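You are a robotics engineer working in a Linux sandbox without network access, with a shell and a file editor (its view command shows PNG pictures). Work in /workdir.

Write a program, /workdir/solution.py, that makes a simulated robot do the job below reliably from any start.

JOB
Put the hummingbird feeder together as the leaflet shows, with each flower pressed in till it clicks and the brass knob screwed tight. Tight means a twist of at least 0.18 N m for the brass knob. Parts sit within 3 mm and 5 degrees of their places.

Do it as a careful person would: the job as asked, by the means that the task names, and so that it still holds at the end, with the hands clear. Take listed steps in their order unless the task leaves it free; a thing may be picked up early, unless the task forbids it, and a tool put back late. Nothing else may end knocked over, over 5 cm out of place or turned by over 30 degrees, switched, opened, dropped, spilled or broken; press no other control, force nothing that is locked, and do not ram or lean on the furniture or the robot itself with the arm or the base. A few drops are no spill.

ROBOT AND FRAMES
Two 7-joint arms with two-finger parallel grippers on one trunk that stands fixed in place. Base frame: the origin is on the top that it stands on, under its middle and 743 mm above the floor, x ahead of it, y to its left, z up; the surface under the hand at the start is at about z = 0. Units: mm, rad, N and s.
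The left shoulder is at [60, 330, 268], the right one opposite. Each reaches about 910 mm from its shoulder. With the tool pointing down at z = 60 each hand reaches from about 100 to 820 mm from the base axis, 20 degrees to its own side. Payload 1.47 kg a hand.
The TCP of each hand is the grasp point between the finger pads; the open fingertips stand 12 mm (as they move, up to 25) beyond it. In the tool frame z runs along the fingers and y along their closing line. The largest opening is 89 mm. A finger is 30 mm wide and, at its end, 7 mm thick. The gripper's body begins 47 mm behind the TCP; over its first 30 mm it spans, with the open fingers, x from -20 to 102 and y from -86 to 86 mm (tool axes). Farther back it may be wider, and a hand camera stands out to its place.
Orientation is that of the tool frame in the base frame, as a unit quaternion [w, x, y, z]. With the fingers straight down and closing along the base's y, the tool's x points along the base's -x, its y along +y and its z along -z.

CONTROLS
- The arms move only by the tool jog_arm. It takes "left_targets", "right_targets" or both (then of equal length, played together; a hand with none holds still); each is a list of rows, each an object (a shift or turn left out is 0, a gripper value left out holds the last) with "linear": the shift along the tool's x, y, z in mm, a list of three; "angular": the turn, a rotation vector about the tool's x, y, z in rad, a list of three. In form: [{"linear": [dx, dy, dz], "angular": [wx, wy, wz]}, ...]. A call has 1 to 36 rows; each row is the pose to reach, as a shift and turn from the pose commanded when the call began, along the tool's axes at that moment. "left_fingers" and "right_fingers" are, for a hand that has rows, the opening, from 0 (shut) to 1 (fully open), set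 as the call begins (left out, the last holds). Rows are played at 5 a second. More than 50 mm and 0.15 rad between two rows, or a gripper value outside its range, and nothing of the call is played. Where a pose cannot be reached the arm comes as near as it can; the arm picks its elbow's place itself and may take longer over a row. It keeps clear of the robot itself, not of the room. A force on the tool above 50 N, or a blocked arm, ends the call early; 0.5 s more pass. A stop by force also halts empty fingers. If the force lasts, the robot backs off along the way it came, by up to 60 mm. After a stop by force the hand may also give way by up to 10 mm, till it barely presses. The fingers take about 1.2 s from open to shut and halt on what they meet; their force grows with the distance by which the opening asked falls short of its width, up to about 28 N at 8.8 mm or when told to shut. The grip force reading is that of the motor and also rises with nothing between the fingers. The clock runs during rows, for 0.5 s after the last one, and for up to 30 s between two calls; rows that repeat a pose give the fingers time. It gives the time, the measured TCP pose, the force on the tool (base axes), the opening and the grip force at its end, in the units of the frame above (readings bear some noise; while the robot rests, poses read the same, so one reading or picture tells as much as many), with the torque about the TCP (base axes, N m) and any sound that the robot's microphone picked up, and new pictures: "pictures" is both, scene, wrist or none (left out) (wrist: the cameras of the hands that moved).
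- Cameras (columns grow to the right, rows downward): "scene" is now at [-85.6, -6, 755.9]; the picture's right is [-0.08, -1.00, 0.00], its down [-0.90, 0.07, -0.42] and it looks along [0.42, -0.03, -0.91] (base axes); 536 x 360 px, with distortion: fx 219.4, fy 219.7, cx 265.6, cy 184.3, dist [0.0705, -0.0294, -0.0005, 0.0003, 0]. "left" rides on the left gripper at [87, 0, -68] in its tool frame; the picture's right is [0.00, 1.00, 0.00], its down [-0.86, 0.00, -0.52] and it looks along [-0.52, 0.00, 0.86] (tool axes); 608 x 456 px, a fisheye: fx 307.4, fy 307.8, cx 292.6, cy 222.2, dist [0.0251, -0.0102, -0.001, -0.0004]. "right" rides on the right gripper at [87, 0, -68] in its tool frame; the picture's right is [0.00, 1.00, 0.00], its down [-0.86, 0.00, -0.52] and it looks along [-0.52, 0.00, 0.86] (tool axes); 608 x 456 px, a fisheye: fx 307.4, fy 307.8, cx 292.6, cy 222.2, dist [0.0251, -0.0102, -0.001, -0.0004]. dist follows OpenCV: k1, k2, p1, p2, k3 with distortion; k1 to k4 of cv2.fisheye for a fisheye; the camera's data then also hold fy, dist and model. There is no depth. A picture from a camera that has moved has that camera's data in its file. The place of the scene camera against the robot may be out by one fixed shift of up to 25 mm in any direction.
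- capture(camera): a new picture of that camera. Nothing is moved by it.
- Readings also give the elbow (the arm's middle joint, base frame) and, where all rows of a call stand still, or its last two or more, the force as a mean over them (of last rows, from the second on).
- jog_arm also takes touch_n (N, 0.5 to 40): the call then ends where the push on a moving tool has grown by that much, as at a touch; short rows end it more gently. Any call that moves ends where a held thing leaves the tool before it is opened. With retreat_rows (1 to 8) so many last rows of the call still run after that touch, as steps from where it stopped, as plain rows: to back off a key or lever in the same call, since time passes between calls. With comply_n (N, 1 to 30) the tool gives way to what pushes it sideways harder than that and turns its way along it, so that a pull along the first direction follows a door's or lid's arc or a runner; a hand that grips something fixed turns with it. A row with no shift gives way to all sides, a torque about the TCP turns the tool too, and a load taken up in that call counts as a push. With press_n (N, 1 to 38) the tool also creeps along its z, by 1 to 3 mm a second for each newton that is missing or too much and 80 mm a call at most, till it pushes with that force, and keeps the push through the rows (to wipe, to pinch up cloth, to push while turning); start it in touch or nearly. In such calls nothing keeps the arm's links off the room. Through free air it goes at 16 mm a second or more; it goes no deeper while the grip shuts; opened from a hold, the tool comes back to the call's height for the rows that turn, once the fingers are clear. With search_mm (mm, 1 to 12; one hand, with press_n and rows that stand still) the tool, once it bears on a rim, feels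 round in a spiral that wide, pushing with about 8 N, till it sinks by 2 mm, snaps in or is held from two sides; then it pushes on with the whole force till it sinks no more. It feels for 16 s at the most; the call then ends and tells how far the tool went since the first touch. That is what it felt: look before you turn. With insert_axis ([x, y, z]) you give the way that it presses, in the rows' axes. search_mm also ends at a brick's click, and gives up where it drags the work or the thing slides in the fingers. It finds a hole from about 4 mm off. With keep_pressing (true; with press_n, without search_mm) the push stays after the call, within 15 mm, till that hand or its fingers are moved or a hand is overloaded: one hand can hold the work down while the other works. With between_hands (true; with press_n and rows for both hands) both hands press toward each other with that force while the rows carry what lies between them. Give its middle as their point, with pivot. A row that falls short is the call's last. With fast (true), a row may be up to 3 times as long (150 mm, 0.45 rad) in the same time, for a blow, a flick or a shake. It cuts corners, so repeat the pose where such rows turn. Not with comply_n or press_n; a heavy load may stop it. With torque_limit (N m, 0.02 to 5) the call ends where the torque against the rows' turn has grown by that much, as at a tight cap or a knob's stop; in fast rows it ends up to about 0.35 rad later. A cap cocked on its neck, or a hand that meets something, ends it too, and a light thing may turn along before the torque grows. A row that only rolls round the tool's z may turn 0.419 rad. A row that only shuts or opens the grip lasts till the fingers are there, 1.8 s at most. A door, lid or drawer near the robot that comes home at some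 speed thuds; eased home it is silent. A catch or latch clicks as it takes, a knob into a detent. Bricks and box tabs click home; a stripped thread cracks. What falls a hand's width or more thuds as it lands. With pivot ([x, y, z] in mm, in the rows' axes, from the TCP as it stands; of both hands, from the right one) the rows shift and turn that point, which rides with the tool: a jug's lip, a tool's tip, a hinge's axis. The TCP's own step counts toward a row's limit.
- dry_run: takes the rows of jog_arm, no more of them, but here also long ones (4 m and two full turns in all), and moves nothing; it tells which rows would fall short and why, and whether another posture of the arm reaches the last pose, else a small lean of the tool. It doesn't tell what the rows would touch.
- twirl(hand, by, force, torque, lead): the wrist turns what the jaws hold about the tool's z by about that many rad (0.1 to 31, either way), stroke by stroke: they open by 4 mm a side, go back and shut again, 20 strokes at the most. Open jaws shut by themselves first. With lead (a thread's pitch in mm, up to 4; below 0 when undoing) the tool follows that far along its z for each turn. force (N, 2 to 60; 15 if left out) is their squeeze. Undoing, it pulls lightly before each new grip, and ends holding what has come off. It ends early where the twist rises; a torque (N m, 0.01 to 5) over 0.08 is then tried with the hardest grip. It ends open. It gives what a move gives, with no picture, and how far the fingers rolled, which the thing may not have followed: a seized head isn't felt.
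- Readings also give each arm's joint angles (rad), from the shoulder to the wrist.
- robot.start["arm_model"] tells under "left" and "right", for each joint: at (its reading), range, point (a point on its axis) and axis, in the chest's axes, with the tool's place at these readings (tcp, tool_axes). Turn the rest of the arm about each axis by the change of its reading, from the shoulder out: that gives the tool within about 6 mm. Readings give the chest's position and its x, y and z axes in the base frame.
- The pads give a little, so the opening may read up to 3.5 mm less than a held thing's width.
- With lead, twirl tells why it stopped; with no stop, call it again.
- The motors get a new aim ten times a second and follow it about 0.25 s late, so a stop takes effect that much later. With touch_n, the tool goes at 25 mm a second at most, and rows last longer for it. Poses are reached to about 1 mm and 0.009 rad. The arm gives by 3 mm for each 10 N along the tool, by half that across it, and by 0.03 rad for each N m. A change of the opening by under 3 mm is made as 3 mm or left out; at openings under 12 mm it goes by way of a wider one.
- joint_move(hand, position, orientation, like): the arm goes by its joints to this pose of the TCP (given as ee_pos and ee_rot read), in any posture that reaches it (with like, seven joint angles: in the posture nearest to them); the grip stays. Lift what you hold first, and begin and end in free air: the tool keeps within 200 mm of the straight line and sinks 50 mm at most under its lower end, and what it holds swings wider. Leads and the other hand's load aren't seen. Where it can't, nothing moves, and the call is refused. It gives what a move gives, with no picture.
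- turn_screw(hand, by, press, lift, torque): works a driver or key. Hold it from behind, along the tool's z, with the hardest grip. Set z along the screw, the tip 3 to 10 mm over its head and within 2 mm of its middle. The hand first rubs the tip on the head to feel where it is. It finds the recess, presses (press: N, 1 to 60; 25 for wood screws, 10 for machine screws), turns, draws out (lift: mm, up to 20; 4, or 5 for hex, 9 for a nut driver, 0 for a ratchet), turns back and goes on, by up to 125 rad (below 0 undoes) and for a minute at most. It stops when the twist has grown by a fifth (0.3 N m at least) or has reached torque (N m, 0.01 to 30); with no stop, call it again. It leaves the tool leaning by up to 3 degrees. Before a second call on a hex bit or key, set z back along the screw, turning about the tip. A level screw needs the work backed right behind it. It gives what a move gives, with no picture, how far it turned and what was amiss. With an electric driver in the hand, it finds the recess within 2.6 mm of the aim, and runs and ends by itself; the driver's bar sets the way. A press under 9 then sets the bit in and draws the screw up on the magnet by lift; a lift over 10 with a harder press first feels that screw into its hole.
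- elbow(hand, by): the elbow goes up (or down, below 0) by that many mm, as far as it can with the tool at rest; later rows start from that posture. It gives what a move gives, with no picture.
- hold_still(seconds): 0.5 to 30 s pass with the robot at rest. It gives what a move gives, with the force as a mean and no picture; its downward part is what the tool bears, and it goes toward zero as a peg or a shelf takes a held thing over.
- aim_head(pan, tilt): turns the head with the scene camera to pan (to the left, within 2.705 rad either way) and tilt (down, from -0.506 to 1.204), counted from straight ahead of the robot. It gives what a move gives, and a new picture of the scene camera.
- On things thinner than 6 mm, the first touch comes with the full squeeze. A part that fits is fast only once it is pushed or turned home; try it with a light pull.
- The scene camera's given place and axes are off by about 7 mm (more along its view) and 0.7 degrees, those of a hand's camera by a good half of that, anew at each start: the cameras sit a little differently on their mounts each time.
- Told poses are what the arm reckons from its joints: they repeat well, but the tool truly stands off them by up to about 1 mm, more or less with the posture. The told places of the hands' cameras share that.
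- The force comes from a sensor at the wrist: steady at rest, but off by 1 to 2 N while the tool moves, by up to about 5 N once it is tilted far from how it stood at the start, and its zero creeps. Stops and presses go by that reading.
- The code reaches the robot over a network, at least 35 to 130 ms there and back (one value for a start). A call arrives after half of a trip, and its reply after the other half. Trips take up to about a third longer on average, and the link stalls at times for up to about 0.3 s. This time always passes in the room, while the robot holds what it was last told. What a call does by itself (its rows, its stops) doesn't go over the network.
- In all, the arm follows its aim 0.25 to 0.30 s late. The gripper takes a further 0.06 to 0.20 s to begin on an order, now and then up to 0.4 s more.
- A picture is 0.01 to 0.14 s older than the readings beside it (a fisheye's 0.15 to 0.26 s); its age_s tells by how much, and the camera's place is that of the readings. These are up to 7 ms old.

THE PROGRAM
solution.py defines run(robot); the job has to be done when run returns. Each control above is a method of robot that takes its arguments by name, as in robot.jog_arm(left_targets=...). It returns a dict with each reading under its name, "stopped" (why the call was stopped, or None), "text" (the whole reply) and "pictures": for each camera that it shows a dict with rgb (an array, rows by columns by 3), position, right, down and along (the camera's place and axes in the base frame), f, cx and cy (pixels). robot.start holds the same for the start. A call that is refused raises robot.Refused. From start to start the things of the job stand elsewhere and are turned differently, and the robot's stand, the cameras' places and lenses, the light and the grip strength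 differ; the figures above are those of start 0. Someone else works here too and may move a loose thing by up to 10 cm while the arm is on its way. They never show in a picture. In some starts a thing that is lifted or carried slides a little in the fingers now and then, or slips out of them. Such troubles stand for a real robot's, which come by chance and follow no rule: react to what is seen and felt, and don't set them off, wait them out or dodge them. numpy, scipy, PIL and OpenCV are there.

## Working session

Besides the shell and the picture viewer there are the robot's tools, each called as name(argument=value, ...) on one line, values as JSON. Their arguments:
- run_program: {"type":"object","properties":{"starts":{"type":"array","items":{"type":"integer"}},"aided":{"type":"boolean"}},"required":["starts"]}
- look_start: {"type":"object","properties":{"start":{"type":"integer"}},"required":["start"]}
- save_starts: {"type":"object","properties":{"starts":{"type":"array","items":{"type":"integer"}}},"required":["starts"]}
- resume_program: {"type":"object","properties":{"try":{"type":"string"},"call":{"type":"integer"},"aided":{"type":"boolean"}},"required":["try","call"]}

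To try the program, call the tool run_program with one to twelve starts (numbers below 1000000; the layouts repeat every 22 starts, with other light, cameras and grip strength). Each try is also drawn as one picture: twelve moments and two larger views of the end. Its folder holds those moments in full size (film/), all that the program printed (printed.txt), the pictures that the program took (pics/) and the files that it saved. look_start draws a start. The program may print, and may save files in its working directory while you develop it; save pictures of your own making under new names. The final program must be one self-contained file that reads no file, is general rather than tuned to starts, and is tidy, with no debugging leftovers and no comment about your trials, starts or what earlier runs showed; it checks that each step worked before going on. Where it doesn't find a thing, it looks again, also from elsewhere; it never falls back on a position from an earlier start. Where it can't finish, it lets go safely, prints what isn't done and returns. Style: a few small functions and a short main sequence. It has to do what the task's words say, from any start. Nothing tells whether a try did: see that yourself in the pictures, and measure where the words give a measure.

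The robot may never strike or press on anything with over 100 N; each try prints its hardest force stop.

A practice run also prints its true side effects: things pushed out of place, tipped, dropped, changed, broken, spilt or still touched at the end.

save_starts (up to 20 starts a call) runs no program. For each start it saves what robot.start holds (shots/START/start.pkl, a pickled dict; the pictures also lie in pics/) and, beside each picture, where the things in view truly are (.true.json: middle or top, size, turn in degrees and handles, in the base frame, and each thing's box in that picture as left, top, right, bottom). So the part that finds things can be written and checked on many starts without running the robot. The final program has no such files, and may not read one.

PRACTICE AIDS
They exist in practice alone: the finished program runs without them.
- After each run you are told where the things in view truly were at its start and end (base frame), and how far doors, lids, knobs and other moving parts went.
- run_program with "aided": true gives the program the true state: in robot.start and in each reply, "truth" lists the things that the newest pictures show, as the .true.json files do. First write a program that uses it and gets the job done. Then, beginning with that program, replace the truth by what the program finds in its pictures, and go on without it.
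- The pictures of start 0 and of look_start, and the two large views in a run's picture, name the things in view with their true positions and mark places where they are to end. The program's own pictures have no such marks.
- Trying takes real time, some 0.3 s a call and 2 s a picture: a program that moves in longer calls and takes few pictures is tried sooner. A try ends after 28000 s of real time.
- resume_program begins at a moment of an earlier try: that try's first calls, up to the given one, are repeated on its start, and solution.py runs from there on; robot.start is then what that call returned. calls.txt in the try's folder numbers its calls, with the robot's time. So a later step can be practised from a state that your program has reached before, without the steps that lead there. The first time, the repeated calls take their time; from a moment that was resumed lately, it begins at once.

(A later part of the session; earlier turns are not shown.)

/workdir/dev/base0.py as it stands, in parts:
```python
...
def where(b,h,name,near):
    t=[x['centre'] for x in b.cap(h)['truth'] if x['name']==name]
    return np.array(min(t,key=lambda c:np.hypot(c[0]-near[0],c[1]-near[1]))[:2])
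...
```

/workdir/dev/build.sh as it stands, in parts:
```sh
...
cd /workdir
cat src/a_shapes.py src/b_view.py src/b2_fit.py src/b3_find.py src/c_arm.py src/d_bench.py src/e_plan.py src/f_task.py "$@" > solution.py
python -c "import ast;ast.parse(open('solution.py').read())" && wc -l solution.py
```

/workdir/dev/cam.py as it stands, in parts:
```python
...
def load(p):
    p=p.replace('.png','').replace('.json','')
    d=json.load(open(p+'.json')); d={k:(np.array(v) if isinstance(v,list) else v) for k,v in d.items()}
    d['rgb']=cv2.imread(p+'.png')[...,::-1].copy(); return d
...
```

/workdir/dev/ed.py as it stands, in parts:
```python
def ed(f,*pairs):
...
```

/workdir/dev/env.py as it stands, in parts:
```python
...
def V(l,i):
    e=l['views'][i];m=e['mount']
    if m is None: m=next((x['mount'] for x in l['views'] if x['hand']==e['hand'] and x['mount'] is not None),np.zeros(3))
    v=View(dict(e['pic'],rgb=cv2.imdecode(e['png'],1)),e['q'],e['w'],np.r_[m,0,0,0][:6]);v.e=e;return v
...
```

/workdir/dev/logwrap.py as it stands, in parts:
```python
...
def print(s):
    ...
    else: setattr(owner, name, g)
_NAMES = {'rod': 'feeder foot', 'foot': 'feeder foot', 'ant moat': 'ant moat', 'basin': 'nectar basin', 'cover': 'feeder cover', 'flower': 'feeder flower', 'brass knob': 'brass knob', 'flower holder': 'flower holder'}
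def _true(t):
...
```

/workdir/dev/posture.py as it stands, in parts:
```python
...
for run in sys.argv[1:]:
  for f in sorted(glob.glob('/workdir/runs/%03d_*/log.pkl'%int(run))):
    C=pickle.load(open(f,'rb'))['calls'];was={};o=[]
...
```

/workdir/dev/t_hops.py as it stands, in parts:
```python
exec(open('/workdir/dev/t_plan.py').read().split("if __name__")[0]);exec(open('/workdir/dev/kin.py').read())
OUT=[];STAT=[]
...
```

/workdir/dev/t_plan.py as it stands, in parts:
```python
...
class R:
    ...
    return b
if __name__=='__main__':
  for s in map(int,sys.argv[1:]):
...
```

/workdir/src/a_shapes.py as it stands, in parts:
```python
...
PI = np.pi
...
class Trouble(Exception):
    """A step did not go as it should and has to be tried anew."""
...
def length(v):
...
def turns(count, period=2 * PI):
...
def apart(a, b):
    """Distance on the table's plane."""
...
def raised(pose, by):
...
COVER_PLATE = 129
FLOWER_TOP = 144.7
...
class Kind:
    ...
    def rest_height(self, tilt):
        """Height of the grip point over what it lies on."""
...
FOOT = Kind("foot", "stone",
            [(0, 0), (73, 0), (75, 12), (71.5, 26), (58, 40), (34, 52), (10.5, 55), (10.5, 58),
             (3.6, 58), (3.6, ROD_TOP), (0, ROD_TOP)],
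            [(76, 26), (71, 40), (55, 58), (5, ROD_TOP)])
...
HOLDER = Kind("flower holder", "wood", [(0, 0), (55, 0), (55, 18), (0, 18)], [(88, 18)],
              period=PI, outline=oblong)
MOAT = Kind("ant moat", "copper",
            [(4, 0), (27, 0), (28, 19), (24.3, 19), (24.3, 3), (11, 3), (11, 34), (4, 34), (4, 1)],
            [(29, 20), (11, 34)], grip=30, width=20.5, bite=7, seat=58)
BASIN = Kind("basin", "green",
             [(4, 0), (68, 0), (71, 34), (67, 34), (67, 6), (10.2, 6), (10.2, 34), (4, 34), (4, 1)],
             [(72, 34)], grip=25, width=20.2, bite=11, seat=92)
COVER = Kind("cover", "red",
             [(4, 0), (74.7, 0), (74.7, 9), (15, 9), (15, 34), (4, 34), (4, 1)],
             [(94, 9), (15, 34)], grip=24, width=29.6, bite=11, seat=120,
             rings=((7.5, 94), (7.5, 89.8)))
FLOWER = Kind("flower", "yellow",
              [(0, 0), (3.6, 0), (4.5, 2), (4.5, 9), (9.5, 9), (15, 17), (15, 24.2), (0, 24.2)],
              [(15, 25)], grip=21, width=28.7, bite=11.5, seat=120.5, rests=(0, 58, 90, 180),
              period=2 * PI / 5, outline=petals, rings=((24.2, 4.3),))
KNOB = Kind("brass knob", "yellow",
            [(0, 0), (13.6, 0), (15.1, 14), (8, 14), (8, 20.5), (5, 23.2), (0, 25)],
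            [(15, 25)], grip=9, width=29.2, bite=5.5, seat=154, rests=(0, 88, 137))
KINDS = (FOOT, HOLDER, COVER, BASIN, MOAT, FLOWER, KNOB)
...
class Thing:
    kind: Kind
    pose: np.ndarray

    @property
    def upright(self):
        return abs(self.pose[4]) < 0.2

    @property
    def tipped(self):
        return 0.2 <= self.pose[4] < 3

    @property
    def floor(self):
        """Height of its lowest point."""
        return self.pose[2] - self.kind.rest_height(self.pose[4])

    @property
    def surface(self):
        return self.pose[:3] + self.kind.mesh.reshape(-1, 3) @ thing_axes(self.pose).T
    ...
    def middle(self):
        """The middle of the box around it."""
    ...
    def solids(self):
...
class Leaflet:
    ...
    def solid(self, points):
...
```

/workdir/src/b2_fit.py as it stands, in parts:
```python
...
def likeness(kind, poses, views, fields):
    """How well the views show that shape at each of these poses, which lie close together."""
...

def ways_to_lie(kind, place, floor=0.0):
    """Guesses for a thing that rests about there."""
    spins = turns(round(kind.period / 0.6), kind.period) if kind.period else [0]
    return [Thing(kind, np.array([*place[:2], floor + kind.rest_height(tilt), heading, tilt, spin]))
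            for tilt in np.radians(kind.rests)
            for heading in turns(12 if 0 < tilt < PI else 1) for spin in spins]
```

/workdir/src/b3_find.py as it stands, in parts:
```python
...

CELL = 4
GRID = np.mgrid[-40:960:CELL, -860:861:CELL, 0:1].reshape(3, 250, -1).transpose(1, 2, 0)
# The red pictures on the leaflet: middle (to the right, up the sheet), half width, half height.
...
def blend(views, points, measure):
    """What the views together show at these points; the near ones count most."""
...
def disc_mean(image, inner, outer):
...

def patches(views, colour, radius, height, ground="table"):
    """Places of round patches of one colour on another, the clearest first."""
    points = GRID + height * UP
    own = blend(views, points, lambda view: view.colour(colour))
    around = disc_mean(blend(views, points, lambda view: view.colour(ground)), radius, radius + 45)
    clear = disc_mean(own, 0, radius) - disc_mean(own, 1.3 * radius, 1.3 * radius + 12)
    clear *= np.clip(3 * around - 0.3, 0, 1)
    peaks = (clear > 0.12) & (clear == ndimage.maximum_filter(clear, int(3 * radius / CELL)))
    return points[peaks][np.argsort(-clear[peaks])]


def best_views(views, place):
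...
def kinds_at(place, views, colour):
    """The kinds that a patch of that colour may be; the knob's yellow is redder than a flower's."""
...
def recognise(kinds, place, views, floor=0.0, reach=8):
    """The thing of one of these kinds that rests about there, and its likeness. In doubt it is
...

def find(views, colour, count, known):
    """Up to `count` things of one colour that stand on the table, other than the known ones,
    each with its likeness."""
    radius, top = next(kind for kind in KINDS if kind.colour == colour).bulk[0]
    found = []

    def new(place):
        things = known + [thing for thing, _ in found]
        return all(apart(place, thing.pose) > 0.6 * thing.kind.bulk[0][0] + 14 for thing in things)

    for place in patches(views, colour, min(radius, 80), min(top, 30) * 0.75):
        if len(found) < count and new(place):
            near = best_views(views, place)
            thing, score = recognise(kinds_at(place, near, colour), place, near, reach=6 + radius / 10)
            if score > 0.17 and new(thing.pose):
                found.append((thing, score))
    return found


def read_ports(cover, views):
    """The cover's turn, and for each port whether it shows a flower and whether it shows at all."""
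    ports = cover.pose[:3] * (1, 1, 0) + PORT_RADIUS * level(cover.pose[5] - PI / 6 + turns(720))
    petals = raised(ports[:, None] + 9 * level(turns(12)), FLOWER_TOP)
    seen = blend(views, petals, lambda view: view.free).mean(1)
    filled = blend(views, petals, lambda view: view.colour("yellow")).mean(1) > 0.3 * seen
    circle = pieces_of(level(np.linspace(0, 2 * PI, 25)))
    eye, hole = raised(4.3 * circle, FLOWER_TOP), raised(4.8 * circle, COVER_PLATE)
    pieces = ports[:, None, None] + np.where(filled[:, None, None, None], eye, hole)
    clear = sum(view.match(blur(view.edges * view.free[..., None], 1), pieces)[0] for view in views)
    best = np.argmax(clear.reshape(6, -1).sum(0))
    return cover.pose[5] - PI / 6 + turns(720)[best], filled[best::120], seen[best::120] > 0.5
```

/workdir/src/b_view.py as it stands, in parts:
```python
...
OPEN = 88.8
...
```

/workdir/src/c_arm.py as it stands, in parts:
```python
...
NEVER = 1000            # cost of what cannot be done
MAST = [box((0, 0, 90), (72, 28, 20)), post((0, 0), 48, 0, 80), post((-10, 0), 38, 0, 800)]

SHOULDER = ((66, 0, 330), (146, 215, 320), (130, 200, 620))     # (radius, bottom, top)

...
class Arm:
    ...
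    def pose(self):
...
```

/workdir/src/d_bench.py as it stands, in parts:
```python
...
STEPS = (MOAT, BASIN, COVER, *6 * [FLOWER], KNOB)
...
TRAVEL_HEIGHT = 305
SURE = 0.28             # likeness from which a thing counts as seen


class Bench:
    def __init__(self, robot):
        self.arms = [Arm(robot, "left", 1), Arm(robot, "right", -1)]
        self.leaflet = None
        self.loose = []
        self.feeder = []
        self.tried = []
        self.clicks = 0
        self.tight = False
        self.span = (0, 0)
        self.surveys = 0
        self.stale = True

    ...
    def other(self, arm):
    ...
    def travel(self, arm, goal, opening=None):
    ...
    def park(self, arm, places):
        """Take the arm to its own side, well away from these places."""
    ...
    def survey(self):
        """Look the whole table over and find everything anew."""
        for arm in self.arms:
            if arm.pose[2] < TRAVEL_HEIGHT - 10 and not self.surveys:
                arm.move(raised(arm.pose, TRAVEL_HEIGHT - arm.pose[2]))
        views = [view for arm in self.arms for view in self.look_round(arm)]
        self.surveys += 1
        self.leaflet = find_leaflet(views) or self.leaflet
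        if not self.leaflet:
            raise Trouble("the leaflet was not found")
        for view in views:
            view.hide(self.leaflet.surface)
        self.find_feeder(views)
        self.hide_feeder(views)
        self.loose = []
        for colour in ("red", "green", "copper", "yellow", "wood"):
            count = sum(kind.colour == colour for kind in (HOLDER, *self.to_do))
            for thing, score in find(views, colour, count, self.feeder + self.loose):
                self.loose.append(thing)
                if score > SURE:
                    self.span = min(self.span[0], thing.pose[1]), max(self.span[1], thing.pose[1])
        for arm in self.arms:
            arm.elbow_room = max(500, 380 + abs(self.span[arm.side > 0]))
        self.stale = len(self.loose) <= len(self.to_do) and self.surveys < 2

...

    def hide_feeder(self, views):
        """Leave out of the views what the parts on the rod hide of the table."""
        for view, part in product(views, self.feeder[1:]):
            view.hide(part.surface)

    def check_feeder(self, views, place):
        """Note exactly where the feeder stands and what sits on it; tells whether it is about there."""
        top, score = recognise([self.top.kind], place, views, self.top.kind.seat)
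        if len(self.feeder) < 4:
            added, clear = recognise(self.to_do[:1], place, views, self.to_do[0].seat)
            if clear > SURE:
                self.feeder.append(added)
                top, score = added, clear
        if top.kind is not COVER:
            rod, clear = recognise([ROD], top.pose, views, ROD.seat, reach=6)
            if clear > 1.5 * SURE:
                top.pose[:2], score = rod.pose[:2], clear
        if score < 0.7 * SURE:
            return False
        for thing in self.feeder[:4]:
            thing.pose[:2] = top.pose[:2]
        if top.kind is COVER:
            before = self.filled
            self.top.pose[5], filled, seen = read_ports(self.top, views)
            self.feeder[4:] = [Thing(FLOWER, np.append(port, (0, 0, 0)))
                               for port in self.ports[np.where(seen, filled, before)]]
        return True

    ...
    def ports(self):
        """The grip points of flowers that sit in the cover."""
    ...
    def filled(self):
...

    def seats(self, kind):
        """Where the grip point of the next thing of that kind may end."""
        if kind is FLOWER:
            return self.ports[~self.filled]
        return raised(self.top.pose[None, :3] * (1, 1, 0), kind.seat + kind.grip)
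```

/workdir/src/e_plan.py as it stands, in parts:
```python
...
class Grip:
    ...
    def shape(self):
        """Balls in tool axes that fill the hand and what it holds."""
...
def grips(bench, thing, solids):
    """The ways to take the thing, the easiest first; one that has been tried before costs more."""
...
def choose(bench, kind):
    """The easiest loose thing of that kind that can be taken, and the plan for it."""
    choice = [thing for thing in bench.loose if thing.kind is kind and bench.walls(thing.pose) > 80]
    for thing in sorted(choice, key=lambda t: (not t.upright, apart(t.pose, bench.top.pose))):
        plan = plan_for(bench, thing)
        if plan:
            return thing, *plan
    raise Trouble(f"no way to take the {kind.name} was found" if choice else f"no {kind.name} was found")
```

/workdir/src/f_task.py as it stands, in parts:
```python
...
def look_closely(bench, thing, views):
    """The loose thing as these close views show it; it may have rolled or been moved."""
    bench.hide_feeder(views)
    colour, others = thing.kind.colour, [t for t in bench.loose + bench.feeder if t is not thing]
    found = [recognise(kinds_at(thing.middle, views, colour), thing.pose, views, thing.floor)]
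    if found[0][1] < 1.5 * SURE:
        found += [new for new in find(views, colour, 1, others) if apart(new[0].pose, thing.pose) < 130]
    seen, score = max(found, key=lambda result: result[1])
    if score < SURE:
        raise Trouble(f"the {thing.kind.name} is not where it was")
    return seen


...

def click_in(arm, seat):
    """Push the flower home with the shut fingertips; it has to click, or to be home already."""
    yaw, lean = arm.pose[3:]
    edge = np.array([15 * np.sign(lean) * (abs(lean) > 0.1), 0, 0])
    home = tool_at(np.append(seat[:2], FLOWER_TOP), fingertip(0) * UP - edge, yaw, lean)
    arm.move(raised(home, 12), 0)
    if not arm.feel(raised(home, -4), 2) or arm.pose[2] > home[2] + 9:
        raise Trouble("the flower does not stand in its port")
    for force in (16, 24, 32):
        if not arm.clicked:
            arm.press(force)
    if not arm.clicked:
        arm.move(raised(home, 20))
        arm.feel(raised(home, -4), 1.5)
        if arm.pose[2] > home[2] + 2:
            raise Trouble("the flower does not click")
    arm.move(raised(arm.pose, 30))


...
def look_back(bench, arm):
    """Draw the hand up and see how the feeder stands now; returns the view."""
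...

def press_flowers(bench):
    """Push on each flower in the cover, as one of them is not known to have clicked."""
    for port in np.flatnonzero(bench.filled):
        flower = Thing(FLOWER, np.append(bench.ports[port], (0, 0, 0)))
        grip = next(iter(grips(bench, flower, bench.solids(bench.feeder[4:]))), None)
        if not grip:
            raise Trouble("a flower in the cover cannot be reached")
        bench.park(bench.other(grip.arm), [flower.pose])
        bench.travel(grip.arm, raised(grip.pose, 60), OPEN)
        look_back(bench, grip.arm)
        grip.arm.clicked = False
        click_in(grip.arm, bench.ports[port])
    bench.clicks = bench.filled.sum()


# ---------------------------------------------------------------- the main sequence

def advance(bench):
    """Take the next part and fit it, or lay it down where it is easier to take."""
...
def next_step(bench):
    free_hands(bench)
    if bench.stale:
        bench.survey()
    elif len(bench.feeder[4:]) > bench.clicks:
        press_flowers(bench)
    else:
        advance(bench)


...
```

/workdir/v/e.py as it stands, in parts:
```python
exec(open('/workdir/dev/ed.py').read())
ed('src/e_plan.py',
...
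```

```bash
cd /workdir; export OMP_NUM_THREADS=1; rm -rf /tmp/src_before; cp -r src /tmp/src_before; cat > /tmp/e7.py <<'EOF'
exec(open('dev/ed.py').read())
ed('src/c_arm.py','38, 0, 800)]\n\nSHOULDER','38, 0, 800)]\nSHOULDER')
ed('src/a_shapes.py',
'''    @property
    def surface(self):
        return self.pose[:3] + self.kind.mesh''','''    @property
    def deck(self):
        """Height of the top of its widest part."""
        return self.floor + self.kind.bulk[0][1]

    @property
    def surface(self):
        return self.pose[:3] + self.kind.mesh''')
ed('src/b2_fit.py',
('def ways_to_lie(',''),
'''def ways_to_lie(kind, place, floor=0.0):
    """Guesses for a thing that rests about there. On the feeder, an upright flower is in a port."""
    spins = turns(round(kind.period / 0.6), kind.period) if kind.period else [0]
    stands_on = min(floor, kind.seat)
    return [Thing(kind, np.array([*place[:2], (floor if tilt else stands_on) + kind.rest_height(tilt),
                                  heading, tilt, spin]))
            for tilt in np.radians(kind.rests)
            for heading in turns(12 if 0 < tilt < PI else 1) for spin in spins]


''')
ed('src/b3_find.py',
('def patches(','    clear = disc_mean(own, 0'),
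'''def floor_under(points, things):
    """What a small thing would lie on at these points: the table, the holder or the cover."""
    floor = np.zeros(points.shape[:-1])
    for thing in things:
        if thing.kind in (HOLDER, COVER):
            plate, *hub = (solid(raised(points * (1, 1, 0), thing.deck - 1)) for solid in thing.solids)
            floor[np.all([plate < 0, *(gap > 8 for gap in hub)], 0)] = thing.deck
    return floor


def patches(views, colour, radius, height, floor=0):
    """Places of round patches of that colour over the table, the clearest first."""
    points = raised(GRID, floor + height)
    own = blend(views, points, lambda view: view.colour(colour))
    ground = np.maximum(blend(views, points, lambda view: view.colour("table")), floor > 0)
    around = disc_mean(ground, radius, radius + 45)
''',
('def find(views','\n\ndef read_ports'),
'''def find(views, colour, count, known, above=0):
    """Up to `count` things of one colour, other than the known ones, each with its likeness."""
    radius, top = next(kind for kind in KINDS if kind.colour == colour).bulk[0]
    height, supports, found = 0.75 * min(top, 30), known if radius < 30 else [], []

    def new(place, floor):
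        things = [thing for thing in known + [thing for thing, _ in found] if thing.deck > floor + 1]
        return all(apart(place, thing.pose) > 0.6 * thing.kind.bulk[0][0] + 14 for thing in things)

    places = patches(views, colour, min(radius, 80), height, floor_under(GRID, supports)) if count else ()
    for place in islice((p for p in places if p[2] > above and new(p, p[2] - height)), count + 5):
        near, floor = best_views(views, place), place[2] - height
        thing, score = recognise(kinds_at(place, near, colour), place, near, floor, reach=6 + radius / 10)
        if score > 0.6 * SURE and new(thing.pose, floor):
            found.append((thing, score))
        if sum(score > SURE for _, score in found) == count:
            break
    return sorted(found, key=lambda result: -result[1])[:count]
''',
'CELL = 4\n','SURE = 0.28             # likeness from which a thing counts as seen\nCELL = 4\n')
ed('src/d_bench.py',
'SURE = 0.28             # likeness from which a thing counts as seen\n','',
'        self.clicks = 0\n','        self.clicked = np.zeros(6, bool)\n',
('        self.hide_feeder(views)\n        self.loose = []','            for thing, score in find('),
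'''        self.loose = self.find_fallen(views) if self.top.kind is COVER else []
        self.hide_feeder(views)
        for colour in ("red", "green", "wood", "copper", "yellow"):
            count = sum(kind.colour == colour for kind in (HOLDER, *self.to_do))
            count -= sum(thing.kind.colour == colour for thing in self.loose)
''',
'''    def hide_feeder(self, views):''','''    def find_fallen(self, views):
        """What lies loose on the cover; a port that it hides is not filled."""
        found = find(views, "yellow", 1, self.feeder[:4] + self.flowers(self.clicked), COVER_PLATE)
        fallen = [thing for thing, score in found if score > SURE and thing.floor > COVER_PLATE - 1]
        if fallen:
            self.feeder[4:] = self.flowers(self.filled & self.clicked)
        return fallen

    def hide_feeder(self, views):''',
('            self.feeder[4:] = [Thing(FLOWER','        return True'),
'''            self.feeder[4:] = self.flowers(np.where(seen, filled, before))
''',
'''    def seats(self, kind):''','''    def flowers(self, which):
        return [Thing(FLOWER, np.append(port, (0, 0, 0))) for port in self.ports[which]]

    def seats(self, kind):''')
ed('src/e_plan.py',
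'key=lambda t: (not t.upright, apart(t.pose, bench.top.pose))','key=lambda t: (t.floor < COVER.seat, not t.upright, apart(t.pose, bench.top.pose))',
'    for thing in sorted(choice, key','    choice.sort(key','bench.top.pose))):\n        plan','bench.top.pose)))\n    for thing in choice:\n        plan')
ed('src/f_task.py',
'''    bench.hide_feeder(views)
''','''    if thing.floor < COVER.seat:
        bench.hide_feeder(views)
''',
'''        click_in(arm, seat)
        bench.clicks += 1
''','''        click_in(bench, arm, np.argmin(apart(bench.ports, seat)))
''',
'def click_in(arm, seat):','def click_in(bench, arm, port):',
'np.append(seat[:2], FLOWER_TOP)','np.append(bench.ports[port, :2], FLOWER_TOP)',
'''            raise Trouble("the flower does not click")
''','''            raise Trouble("the flower does not click")
    bench.clicked[port] = True
''',
('def press_flowers(','\n\n# ---------------------------------------------------------------- the main'),
'''def press_flower(bench, port):
    """Push on a flower in the cover that is not known to have clicked."""
    flower, = bench.flowers([port])
    grip = next(iter(grips(bench, flower, bench.solids(bench.feeder[4:]))), None)
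    if not grip:
        raise Trouble("a flower in the cover cannot be reached")
    bench.park(bench.other(grip.arm), [flower.pose])
    bench.travel(grip.arm, raised(grip.pose, 60), OPEN)
    look_back(bench, grip.arm)
    grip.arm.clicked = False
    click_in(bench, grip.arm, port)
''',
'''    elif len(bench.feeder[4:]) > bench.clicks:
        press_flowers(bench)
''','''    elif (bench.filled & ~bench.clicked).any():
        press_flower(bench, np.argmax(bench.filled & ~bench.clicked))
''')
EOF
python /tmp/e7.py; dev/build.sh; python dev/names.py
cat > dev/t_surveys.py <<'EOF'
exec(open('/workdir/dev/t_plan.py').read().split("if __name__")[0])
part=int(sys.argv[1]);n=0
for f in sorted(sum((glob.glob('runs/%03d_*/log.pkl'%int(r)) for r in sys.argv[2:]),[])):
    l=pickle.load(open(f,'rb'));E=l['views']
    for high,g in groupby(range(len(E)),lambda i:E[i]['q'][2]>295 and E[i]['w']>80):
        g=list(g)
        if not high or len(g)<8 or len(g)>13:continue
        n+=1
        if n%2!=part:continue
        T=list({str(t['centre']):t for i in g for t in E[i]['truth']}.values());T=[t for t in T if t['name'] in NAMES]
        foot=next((t for t in T if t['name']=='feeder foot'),None) or next(t for t in T if t['centre'][2]>70)
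        b=Bench(R(0));b.surveys=1;vs=[V(l,i) for i in g];b.look_round=lambda arm:[v for v in vs if v.e['hand']==arm.name]
        on=[k for k in (MOAT,BASIN,COVER) if any(NAMES[t['name']] is k and t['centre'][2]>70 for t in T)]
        if on:
            b.feeder=ways_to_lie(FOOT,foot['centre'])
            for k in STEPS[:STEPS.index(on[-1])+1]:b.feeder.append(Thing(k,np.array([*b.seats(k)[0],0,0,0])))
            if k is COVER:
                b.top.pose[5]=np.radians(next(t['yaw'] for t in T if t['name']=='feeder cover'))
                m=np.array([any(length(p-t['centre'])<11 and t['tilt']<10 for t in T if t['name']=='feeder flower') for p in b.ports])
                b.clicked=m;b.feeder+=[Thing(FLOWER,np.append(p,(0,0,0))) for p in b.ports[m]]
        t0=time.time();o=''
        try:b.survey()
        except Trouble as e:o+=' TROUBLE %s'%e
        loose=list(b.loose)
        for t in T:
            k=NAMES[t['name']]
            if k is FOOT or t['centre'][2]>70 and (k not in(FLOWER,KNOB) or k is FLOWER and t['tilt']<10):continue
            c=[x for x in loose if apart(x.middle,t['centre'])<20]
            if not c:o+=' MISSING %s%s'%(k.name,t['centre']);continue
            x=c[0];loose.remove(x)
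            if x.kind is not k or abs(np.degrees(x.pose[4])-t['tilt'])>15 or length(x.middle-t['centre'])>9 or t['centre'][2]>22:o+=' %s%s t%d AS %s%s t%d'%(k.name,t['centre'],t['tilt'],x.kind.name,x.middle.round(),np.degrees(x.pose[4]))
        o+=''.join(' EXTRA %s%s'%(x.kind.name,x.middle.round()) for x in loose)
        print(f[5:-8],g[0],'%.0fs'%(time.time()-t0),len(b.feeder),o,flush=True)
EOF
nohup python dev/t_surveys.py 0 18 19 20 > /tmp/s0.txt 2>&1 &
timeout 560 python dev/t_surveys.py 1 18 19 20 > /tmp/s1.txt 2>&1; cat /tmp/s0.txt /tmp/s1.txt | awk 'NF>4'; cat /tmp/s0.txt /tmp/s1.txt | awk '{printf "%s ", $3}'
```

```text
1461 solution.py
UNDEFINED top self
unused: ['run']
8s 24s 23s 22s 25s 10s 37s 50s 44s 45s 46s 50s 48s 22s 20s 49s 26s 23s 22s 23s 5s 35s 65s 48s 43s 46s 49s 49s 15s 26s 20s 21s 9s 
```

```bash
cd /workdir && ls && wc -l solution.py src/* && awk 'NF>4' /tmp/s0.txt | tail -20; wc -l /tmp/s0.txt /tmp/s1.txt; ps aux | grep t_surveys | head
```

```text
dev
pics
runs
shots
solution.py
src
start0
v
  1461 solution.py
   259 src/a_shapes.py
    85 src/b2_fit.py
   122 src/b3_find.py
   113 src/b_view.py
   230 src/c_arm.py
   187 src/d_bench.py
   199 src/e_plan.py
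   266 src/f_task.py
  2922 total
 16 /tmp/s0.txt
 17 /tmp/s1.txt
 33 total
agent    10368  0.0  0.0   4320  2608 ?        S    04:41   0:00 grep t_surveys
```

```bash
cd /workdir && cat src/d_bench.py src/f_task.py
```

```text
# ---------------------------------------------------------------- what is known of the table

STEPS = (MOAT, BASIN, COVER, *6 * [FLOWER], KNOB)
# Polar poses of the left arm from which the table is looked over; the right arm's are mirrored.
LOOKOUTS = ((560, -0.45, 310, 0, 0.6), (410, -1.1, 305, 0.3, 0), (420, -0.6, 305, 0.3, 0.1),
            (380, 0.15, 305, 0, 0.5), (230, 0.35, 305, 0.9, 0.45), (330, 0.8, 305, 0, 0.5))
MIDDLE = (200, 0)
TRAVEL_HEIGHT = 305


class Bench:
    def __init__(self, robot):
        self.arms = [Arm(robot, "left", 1), Arm(robot, "right", -1)]
        self.leaflet = None
        self.loose = []
        self.feeder = []
        self.tried = []
        self.clicked = np.zeros(6, bool)
        self.tight = False
        self.span = (0, 0)
        self.surveys = 0
        self.stale = True

    @property
    def to_do(self):
        return () if self.tight else STEPS[max(len(self.feeder) - 1, 0):]

    @property
    def top(self):
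        """The uppermost part on the rod."""
        return self.feeder[:4][-1]

    def other(self, arm):
        return self.arms[arm is self.arms[0]]

    def walls(self, points):
        """Beyond the shoulders and the outermost things, a wall may stand."""
        right, left = min(self.span[0], -395), max(self.span[1], 395)
        return 160 + np.minimum(points[..., 1] - right, left - points[..., 1])

    def solids(self, but=()):
        things = [thing for thing in self.loose + self.feeder if thing not in but]
        leaflet = [self.leaflet.solid] if self.leaflet else []
        return [*MAST, self.walls, *leaflet, *(solid for thing in things for solid in thing.solids)]

    def in_the_open(self, arm, polars):
        """Those of these poses that are in reach and well clear of the walls."""
        poses = arm.from_polar(polars)
        return poses[arm.gaps(poses, hand_balls(OPEN), [lambda p: self.walls(p) - 30]).min(0) > 0]

    def route(self, arm, goal, opening=None):
        shape = arm.grip.shape if arm.grip else hand_balls(opening or arm.opening)
        berths = [post(foot.pose, 130, 100, ROD_TOP - 15) for foot in self.feeder[:1] if arm.grip]
        return arm.route(goal, shape, self.solids() + self.other(arm).solids, berths)

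    def travel(self, arm, goal, opening=None):
        route = self.route(arm, goal, opening)
        if not route:
            raise Trouble(f"the {arm.name} hand has no clear way")
        if opening and abs(opening - arm.opening) > 2:
            arm.fingers(opening)
        arm.follow(route)

    def draw_back(self, arm):
        """Take the hand into free air: straight up or, where something overhangs, along the fingers."""
        lifted = raised(arm.pose, 12)
        ways = [np.array([way(lifted, by) for by in (20, 40, 55)]) for way in (raised, backed)]
        room = [min(arm.gaps(way, hand_balls(arm.opening), self.solids()).min(), 5) for way in ways]
        arm.play([lifted, *ways[np.argmax(room)]])

    def park(self, arm, places):
        """Take the arm to its own side, well away from these places."""
        radii, bearings = (460, 380, 300, 220), arm.side * np.arange(0.15, 1.6, 0.2)
        poses = self.in_the_open(arm, [(r, b, TRAVEL_HEIGHT, 0, 0.3) for r in radii for b in bearings])
        hands, elbows = (np.min([apart(points, place) for place in places], 0)
                         for points in (poses, arm.posture(poses)[0][:, -1]))
        crowding = np.maximum(430 - hands, 0) + np.maximum(260 - elbows, 0)
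        best = poses[np.argmin(crowding + 0.2 * length(poses[:, :3] - arm.pose[:3]))]
        if length(best[:3] - arm.pose[:3]) > 10:
            self.travel(arm, best)

    def look_round(self, arm):
        """Pictures of the arm's half of the table; from other poses each time."""
        self.park(self.other(arm), [MIDDLE])
        change = (0, 0.12, 0, -0.5, -0.1) * np.sin(2 * self.surveys * np.ones(5))
        views = []
        for pose in self.in_the_open(arm, (LOOKOUTS + change) * (1, arm.side, 1, arm.side, 1)):
            self.travel(arm, pose, OPEN)
            views.append(arm.look())
        if arm.mount is None:
            arm.mount = find_mount(views)
            for view in views:
                view.set_mount(arm.mount)
        return views

    def survey(self):
        """Look the whole table over and find everything anew."""
        for arm in self.arms:
            if arm.pose[2] < TRAVEL_HEIGHT - 10 and not self.surveys:
                arm.move(raised(arm.pose, TRAVEL_HEIGHT - arm.pose[2]))
        views = [view for arm in self.arms for view in self.look_round(arm)]
        self.surveys += 1
        self.leaflet = find_leaflet(views) or self.leaflet
        if not self.leaflet:
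            raise Trouble("the leaflet was not found")
        for view in views:
            view.hide(self.leaflet.surface)
        self.find_feeder(views)
        self.loose = self.find_fallen(views) if self.top.kind is COVER else []
        self.hide_feeder(views)
        for colour in ("red", "green", "wood", "copper", "yellow"):
            count = sum(kind.colour == colour for kind in (HOLDER, *self.to_do))
            count -= sum(thing.kind.colour == colour for thing in self.loose)
            for thing, score in find(views, colour, count, self.feeder + self.loose):
                self.loose.append(thing)
                if score > SURE:
                    self.span = min(self.span[0], thing.pose[1]), max(self.span[1], thing.pose[1])
        for arm in self.arms:
            arm.elbow_room = max(500, 380 + abs(self.span[arm.side > 0]))
        self.stale = len(self.loose) <= len(self.to_do) and self.surveys < 2

    def find_feeder(self, views):
        if len(self.feeder) < 3:
            places = [foot.pose[:3] for foot, _ in find(views, "stone", 1, [])]
        else:
            places = patches(views, self.top.kind.colour, 75, self.top.kind.seat + 10)[:2]
        for place in [thing.pose[:3].copy() for thing in self.feeder[:1]] + list(places):
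            self.feeder = self.feeder or ways_to_lie(FOOT, place)
            if self.check_feeder(best_views(views, place), place):
                return
        raise Trouble("the feeder was not found")

    def find_fallen(self, views):
        """What lies loose on the cover; a port that it hides is not filled."""
        found = find(views, "yellow", 1, self.feeder[:4] + self.flowers(self.clicked), COVER_PLATE)
        fallen = [thing for thing, score in found if score > SURE and thing.floor > COVER_PLATE - 1]
        if fallen:
            self.feeder[4:] = self.flowers(self.filled & self.clicked)
        return fallen

    def hide_feeder(self, views):
        """Leave out of the views what the parts on the rod hide of the table."""
        for view, part in product(views, self.feeder[1:]):
            view.hide(part.surface)

    def check_feeder(self, views, place):
        """Note exactly where the feeder stands and what sits on it; tells whether it is about there."""
        top, score = recognise([self.top.kind], place, views, self.top.kind.seat)
        if len(self.feeder) < 4:
            added, clear = recognise(self.to_do[:1], place, views, self.to_do[0].seat)
            if clear > SURE:
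                self.feeder.append(added)
                top, score = added, clear
        if top.kind is not COVER:
            rod, clear = recognise([ROD], top.pose, views, ROD.seat, reach=6)
            if clear > 1.5 * SURE:
                top.pose[:2], score = rod.pose[:2], clear
        if score < 0.7 * SURE:
            return False
        for thing in self.feeder[:4]:
            thing.pose[:2] = top.pose[:2]
        if top.kind is COVER:
            before = self.filled
            self.top.pose[5], filled, seen = read_ports(self.top, views)
            self.feeder[4:] = self.flowers(np.where(seen, filled, before))
        return True

    @property
    def ports(self):
        """The grip points of flowers that sit in the cover."""
        around = PORT_RADIUS * level(self.top.pose[5] + turns(6))
        return raised(self.top.pose[:3] * (1, 1, 0) + around, FLOWER.seat + FLOWER.grip)

    @property
    def filled(self):
        return np.array([any(apart(port, f.pose) < 25 for f in self.feeder[4:]) for port in self.ports])

    def flowers(self, which):
        return [Thing(FLOWER, np.append(port, (0, 0, 0))) for port in self.ports[which]]

    def seats(self, kind):
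        """Where the grip point of the next thing of that kind may end."""
        if kind is FLOWER:
            return self.ports[~self.filled]
        return raised(self.top.pose[None, :3] * (1, 1, 0), kind.seat + kind.grip)


# ---------------------------------------------------------------- taking and laying down

SAG = 7                 # how far a load may have slid down in the fingers
PALM = 46.2             # from the TCP back to the gripper's body


def look_closely(bench, thing, views):
    """The loose thing as these close views show it; it may have rolled or been moved."""
    if thing.floor < COVER.seat:
        bench.hide_feeder(views)
    colour, others = thing.kind.colour, [t for t in bench.loose + bench.feeder if t is not thing]
    found = [recognise(kinds_at(thing.middle, views, colour), thing.pose, views, thing.floor)]
    if found[0][1] < 1.5 * SURE:
        found += [new for new in find(views, colour, 1, others) if apart(new[0].pose, thing.pose) < 130]
    seen, score = max(found, key=lambda result: result[1])
    if score < SURE:
        raise Trouble(f"the {thing.kind.name} is not where it was")
    return seen


def hidden(bench, poses, thing):
    """How far the feeder reaches into the camera's sight of the thing, for each tool pose."""
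    sight = np.linspace(thing.middle, poses[..., :3] + tool_axes(poses) @ CAMERA, 13)[3:]
    gaps = [solid(sight) for part in bench.feeder for solid in part.solids]
    return np.maximum(15 - np.min(gaps, (0, 1)), 0)


def side_view(bench, arm, thing):
    """A close view past the feeder and across the thing, which shows the way that it points."""
    poses = np.array([backed([*thing.pose[:3], thing.pose[3] + turn, lean], LOOK_BACK + 25)
                      for turn in turns(10) for lean in (-0.3, 0, 0.5)])
    costs = effort(arm, poses, hand_balls(OPEN), bench.solids(), True) + 10 * hidden(bench, poses, thing)
    costs += 100 * thing.tipped * np.cos(poses[:, 3] - thing.pose[3]) ** 2
    bench.travel(arm, poses[np.argmin(costs)], OPEN)
    return arm.look()


def approach(bench, thing, grip):
    """Bring the hand to just short of the thing and aim anew. Returns the thing as it is seen from
    there, or None if it lies so differently that it needs another plan."""
    bench.tried.append(grip)
    short = backed(grip.pose, LOOK_BACK)
    views = [side_view(bench, grip.arm, thing)] if thing.tipped or hidden(bench, short, thing) else []
    bench.travel(grip.arm, short, thing.kind.width + PLAY)
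    seen = look_closely(bench, thing, views + [grip.arm.look()])
    bench.loose[bench.loose.index(thing)] = seen
    turn = wrap(seen.pose[3] - thing.pose[3]) * seen.tipped
    changes = apart(seen.pose, thing.pose) / 12, (seen.pose[4] - thing.pose[4]) / 0.2, turn / 0.3
    if seen.kind is not thing.kind or max(np.abs(changes)) > 1:
        return None
    point = seen.pose[:3] + grip.pose[:3] + tool_axes(grip.pose) @ grip.offset - thing.pose[:3]
    grip.pose = tool_at(point, grip.offset, grip.pose[3] + turn, grip.pose[4])
    return seen


def take(bench, thing, grip):
    arm, kind = grip.arm, thing.kind
    arm.move(backed(grip.pose, 50))
    touched = arm.feel(grip.pose, 4, force=4)
    if length(arm.pose[:3] - grip.pose[:3]) > 3:
        raise Trouble(f"the fingers did not get down to the {kind.name}")
    if touched:
        arm.move(backed(arm.pose, 1.5))
    arm.fingers(0)
    if arm.opening < 5 or abs(arm.opening - kind.width) > 3 and not grip.rough:
        raise Trouble(f"the fingers missed the {kind.name}")
    grip.pose = arm.pose
    grip.offset = (thing.pose[:3] - arm.pose[:3]) @ tool_axes(arm.pose)
    grip.offset[1] = 0
    arm.grip = grip
    bench.loose.remove(thing)
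    bench.draw_back(arm)


def let_go(arm):
    arm.grip = None
    arm.fingers(arm.opening + 10)


def lay_down(bench, arm, goal):
    bench.travel(arm, raised(goal, 40))
    if not arm.feel(raised(goal, 10), 4):
        arm.feel(raised(goal, -4), 1.5)
    let_go(arm)
    bench.draw_back(arm)


# ---------------------------------------------------------------- putting the feeder together

def find_seat(bench, arm, goal):
    """Look at the feeder past the load; returns the goal as it has to be."""
    grip, kind, axes = arm.grip, arm.grip.kind, tool_axes(goal)
    seat, eye = goal[:3] + axes @ grip.offset, axes @ (CAMERA - grip.offset) + kind.grip * UP
    sides = np.array([0.82, -0.82, 1.25, -1.25, 1.7, -1.7])
    past = max(50, kind.bulk[0][0] + 22) * level(goal[3] + sides)
    beside = np.tile(raised(goal, ROD_TOP + 16 - kind.seat), (len(sides), 1))
    beside[:, :2] += (bench.top.pose[:3] - seat - past - (past - eye) * 30 / eye[2])[:, :2]
    costs = effort(arm, beside, grip.shape, bench.solids() + bench.other(arm).solids, False)
    costs += 10 * abs(sides) + np.maximum(130 + kind.bulk[0][0] - apart(beside, arm.shoulder), 0)
    bench.travel(arm, beside[np.argmin(costs)])
    view = arm.look()
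    view.hide(view.from_tool(grip.offset) + kind.mesh)
    if not bench.check_feeder([view], bench.top.pose) or bench.to_do[0] is not kind:
        raise Trouble("the feeder is not as it was")
    return tool_at(min(bench.seats(kind), key=lambda other: apart(other, seat)), grip.offset, *goal[3:])


def lower(arm, height, slack, search):
    """Bring the tool down to within `slack` of that height, feeling for the hole wherever the
    load catches; tells whether it got there."""
    for _ in range(4):
        if not arm.feel(raised(arm.pose, height - 6 - arm.pose[2]), 2):
            return False
        caught = arm.pose[2]
        if caught < height + slack:
            return True
        if not arm.press(10, search_mm=search) and arm.pose[2] > caught - 5:
            return False
        if arm.pose[2] < height + slack + SAG:
            return True
    return False


def insert(bench, arm, goal):
    """Set the load into its seat, so that it is down or holds fast there; returns the seat."""
    kind = arm.grip.kind
    entry = (COVER_PLATE if kind is FLOWER else ROD_TOP) - kind.seat
    for search in (4, 7):
        goal = find_seat(bench, arm, goal)
        above = raised(goal, arm.pose[2] - goal[2])
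        arm.move(above)
        arm.move(raised(goal, entry + 12))
        down = lower(arm, ROD_TOP - PALM if kind is MOAT else goal[2], 10 if kind is KNOB else 4, search)
        if down or arm.feel(raised(arm.pose, above[2] - arm.pose[2]), 5, force=10):
            return goal[:3] + tool_axes(goal) @ arm.grip.offset
    raise Trouble(f"the {kind.name} did not go into its seat")


def click_in(bench, arm, port):
    """Push the flower home with the shut fingertips; it has to click, or to be home already."""
    yaw, lean = arm.pose[3:]
    edge = np.array([15 * np.sign(lean) * (abs(lean) > 0.1), 0, 0])
    home = tool_at(np.append(bench.ports[port, :2], FLOWER_TOP), fingertip(0) * UP - edge, yaw, lean)
    arm.move(raised(home, 12), 0)
    if not arm.feel(raised(home, -4), 2) or arm.pose[2] > home[2] + 9:
        raise Trouble("the flower does not stand in its port")
    for force in (16, 24, 32):
        if not arm.clicked:
            arm.press(force)
    if not arm.clicked:
        arm.move(raised(home, 20))
        arm.feel(raised(home, -4), 1.5)
        if arm.pose[2] > home[2] + 2:
            raise Trouble("the flower does not click")
    bench.clicked[port] = True
    arm.move(raised(arm.pose, 30))


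def screw_tight(arm):
    """Turn the knob, a stroke at a time; tells whether the wrist came to feel the torque."""
    arm.grip = None
    for _ in range(25):
        stroke = float(max(arm.wound_polar()[3] + 1.5, 0.3))
        arm.note(arm.robot.twirl(hand=arm.name, by=stroke, force=25, torque=0.25, lead=1.25), True)
        if "rose to the torque asked for" in arm.reading["text"]:
            return True
        arm.roll(max(arm.wound_polar()[3] - 1.5, -3))
    return False


def look_back(bench, arm):
    """Draw the hand up and see how the feeder stands now; returns the view."""
    arm.move(raised(arm.pose, ROD_TOP + 65 - arm.pose[2]), OPEN)
    view = arm.look()
    if not bench.check_feeder([view], bench.top.pose):
        raise Trouble("the feeder is not where it was")
    return view


def install(bench, arm, goal):
    kind, count, arm.clicked = arm.grip.kind, len(bench.feeder), False
    seat = insert(bench, arm, goal)
    tight = kind is KNOB and screw_tight(arm)
    let_go(arm)
    arm.move(raised(arm.pose, 26))
    if kind is FLOWER:
        click_in(bench, arm, np.argmin(apart(bench.ports, seat)))
    view = look_back(bench, arm)
    if kind is KNOB:
        knob, score = fit(ways_to_lie(KNOB, seat, KNOB.seat)[:1], [view], (1, 1, 7, 0, 0, 0))
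        bench.tight = tight and score > SURE and knob.floor < KNOB.seat + 3
    if len(bench.feeder) == count and not bench.tight:
        raise Trouble(f"the {kind.name} is not home")


def press_flower(bench, port):
    """Push on a flower in the cover that is not known to have clicked."""
    flower, = bench.flowers([port])
    grip = next(iter(grips(bench, flower, bench.solids(bench.feeder[4:]))), None)
    if not grip:
        raise Trouble("a flower in the cover cannot be reached")
    bench.park(bench.other(grip.arm), [flower.pose])
    bench.travel(grip.arm, raised(grip.pose, 60), OPEN)
    look_back(bench, grip.arm)
    grip.arm.clicked = False
    click_in(bench, grip.arm, port)


# ---------------------------------------------------------------- the main sequence

def advance(bench):
    """Take the next part and fit it, or lay it down where it is easier to take."""
    thing, grip, goal, laid = choose(bench, bench.to_do[0])
    thing = approach(bench, thing, grip)
    if not thing:
        return
    take(bench, thing, grip)
    if laid:
        lay_down(bench, grip.arm, goal)
        bench.loose.append(laid)
    else:
        install(bench, grip.arm, goal)


def free_hands(bench):
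    """Put back what a hand still holds, and draw the hands clear."""
    for arm in bench.arms:
        if arm.grip:
            lay_down(bench, arm, arm.grip.pose)
        elif bench.stale and arm.pose[2] < ROD_TOP + 40:
            let_go(arm)
            bench.draw_back(arm)


def next_step(bench):
    free_hands(bench)
    if bench.stale:
        bench.survey()
    elif (bench.filled & ~bench.clicked).any():
        press_flower(bench, np.argmax(bench.filled & ~bench.clicked))
    else:
        advance(bench)


def withdraw(bench):
    free_hands(bench)
    for arm in bench.arms:
        bench.park(arm, [MIDDLE, *(thing.pose for thing in bench.feeder)])


def attempt(step, bench, robot):
    try:
        step(bench)
    except (Trouble, robot.Refused) as trouble:
        print(f"A step failed: {trouble}.")
        bench.stale = True


def run(robot):
    bench = Bench(robot)
    for _ in range(80):
        if not bench.to_do or bench.surveys > 10:
            break
        attempt(next_step, bench, robot)
    attempt(withdraw, bench, robot)
    print("Not done: " + ", ".join(kind.name for kind in bench.to_do) if bench.to_do else "Done.")
```

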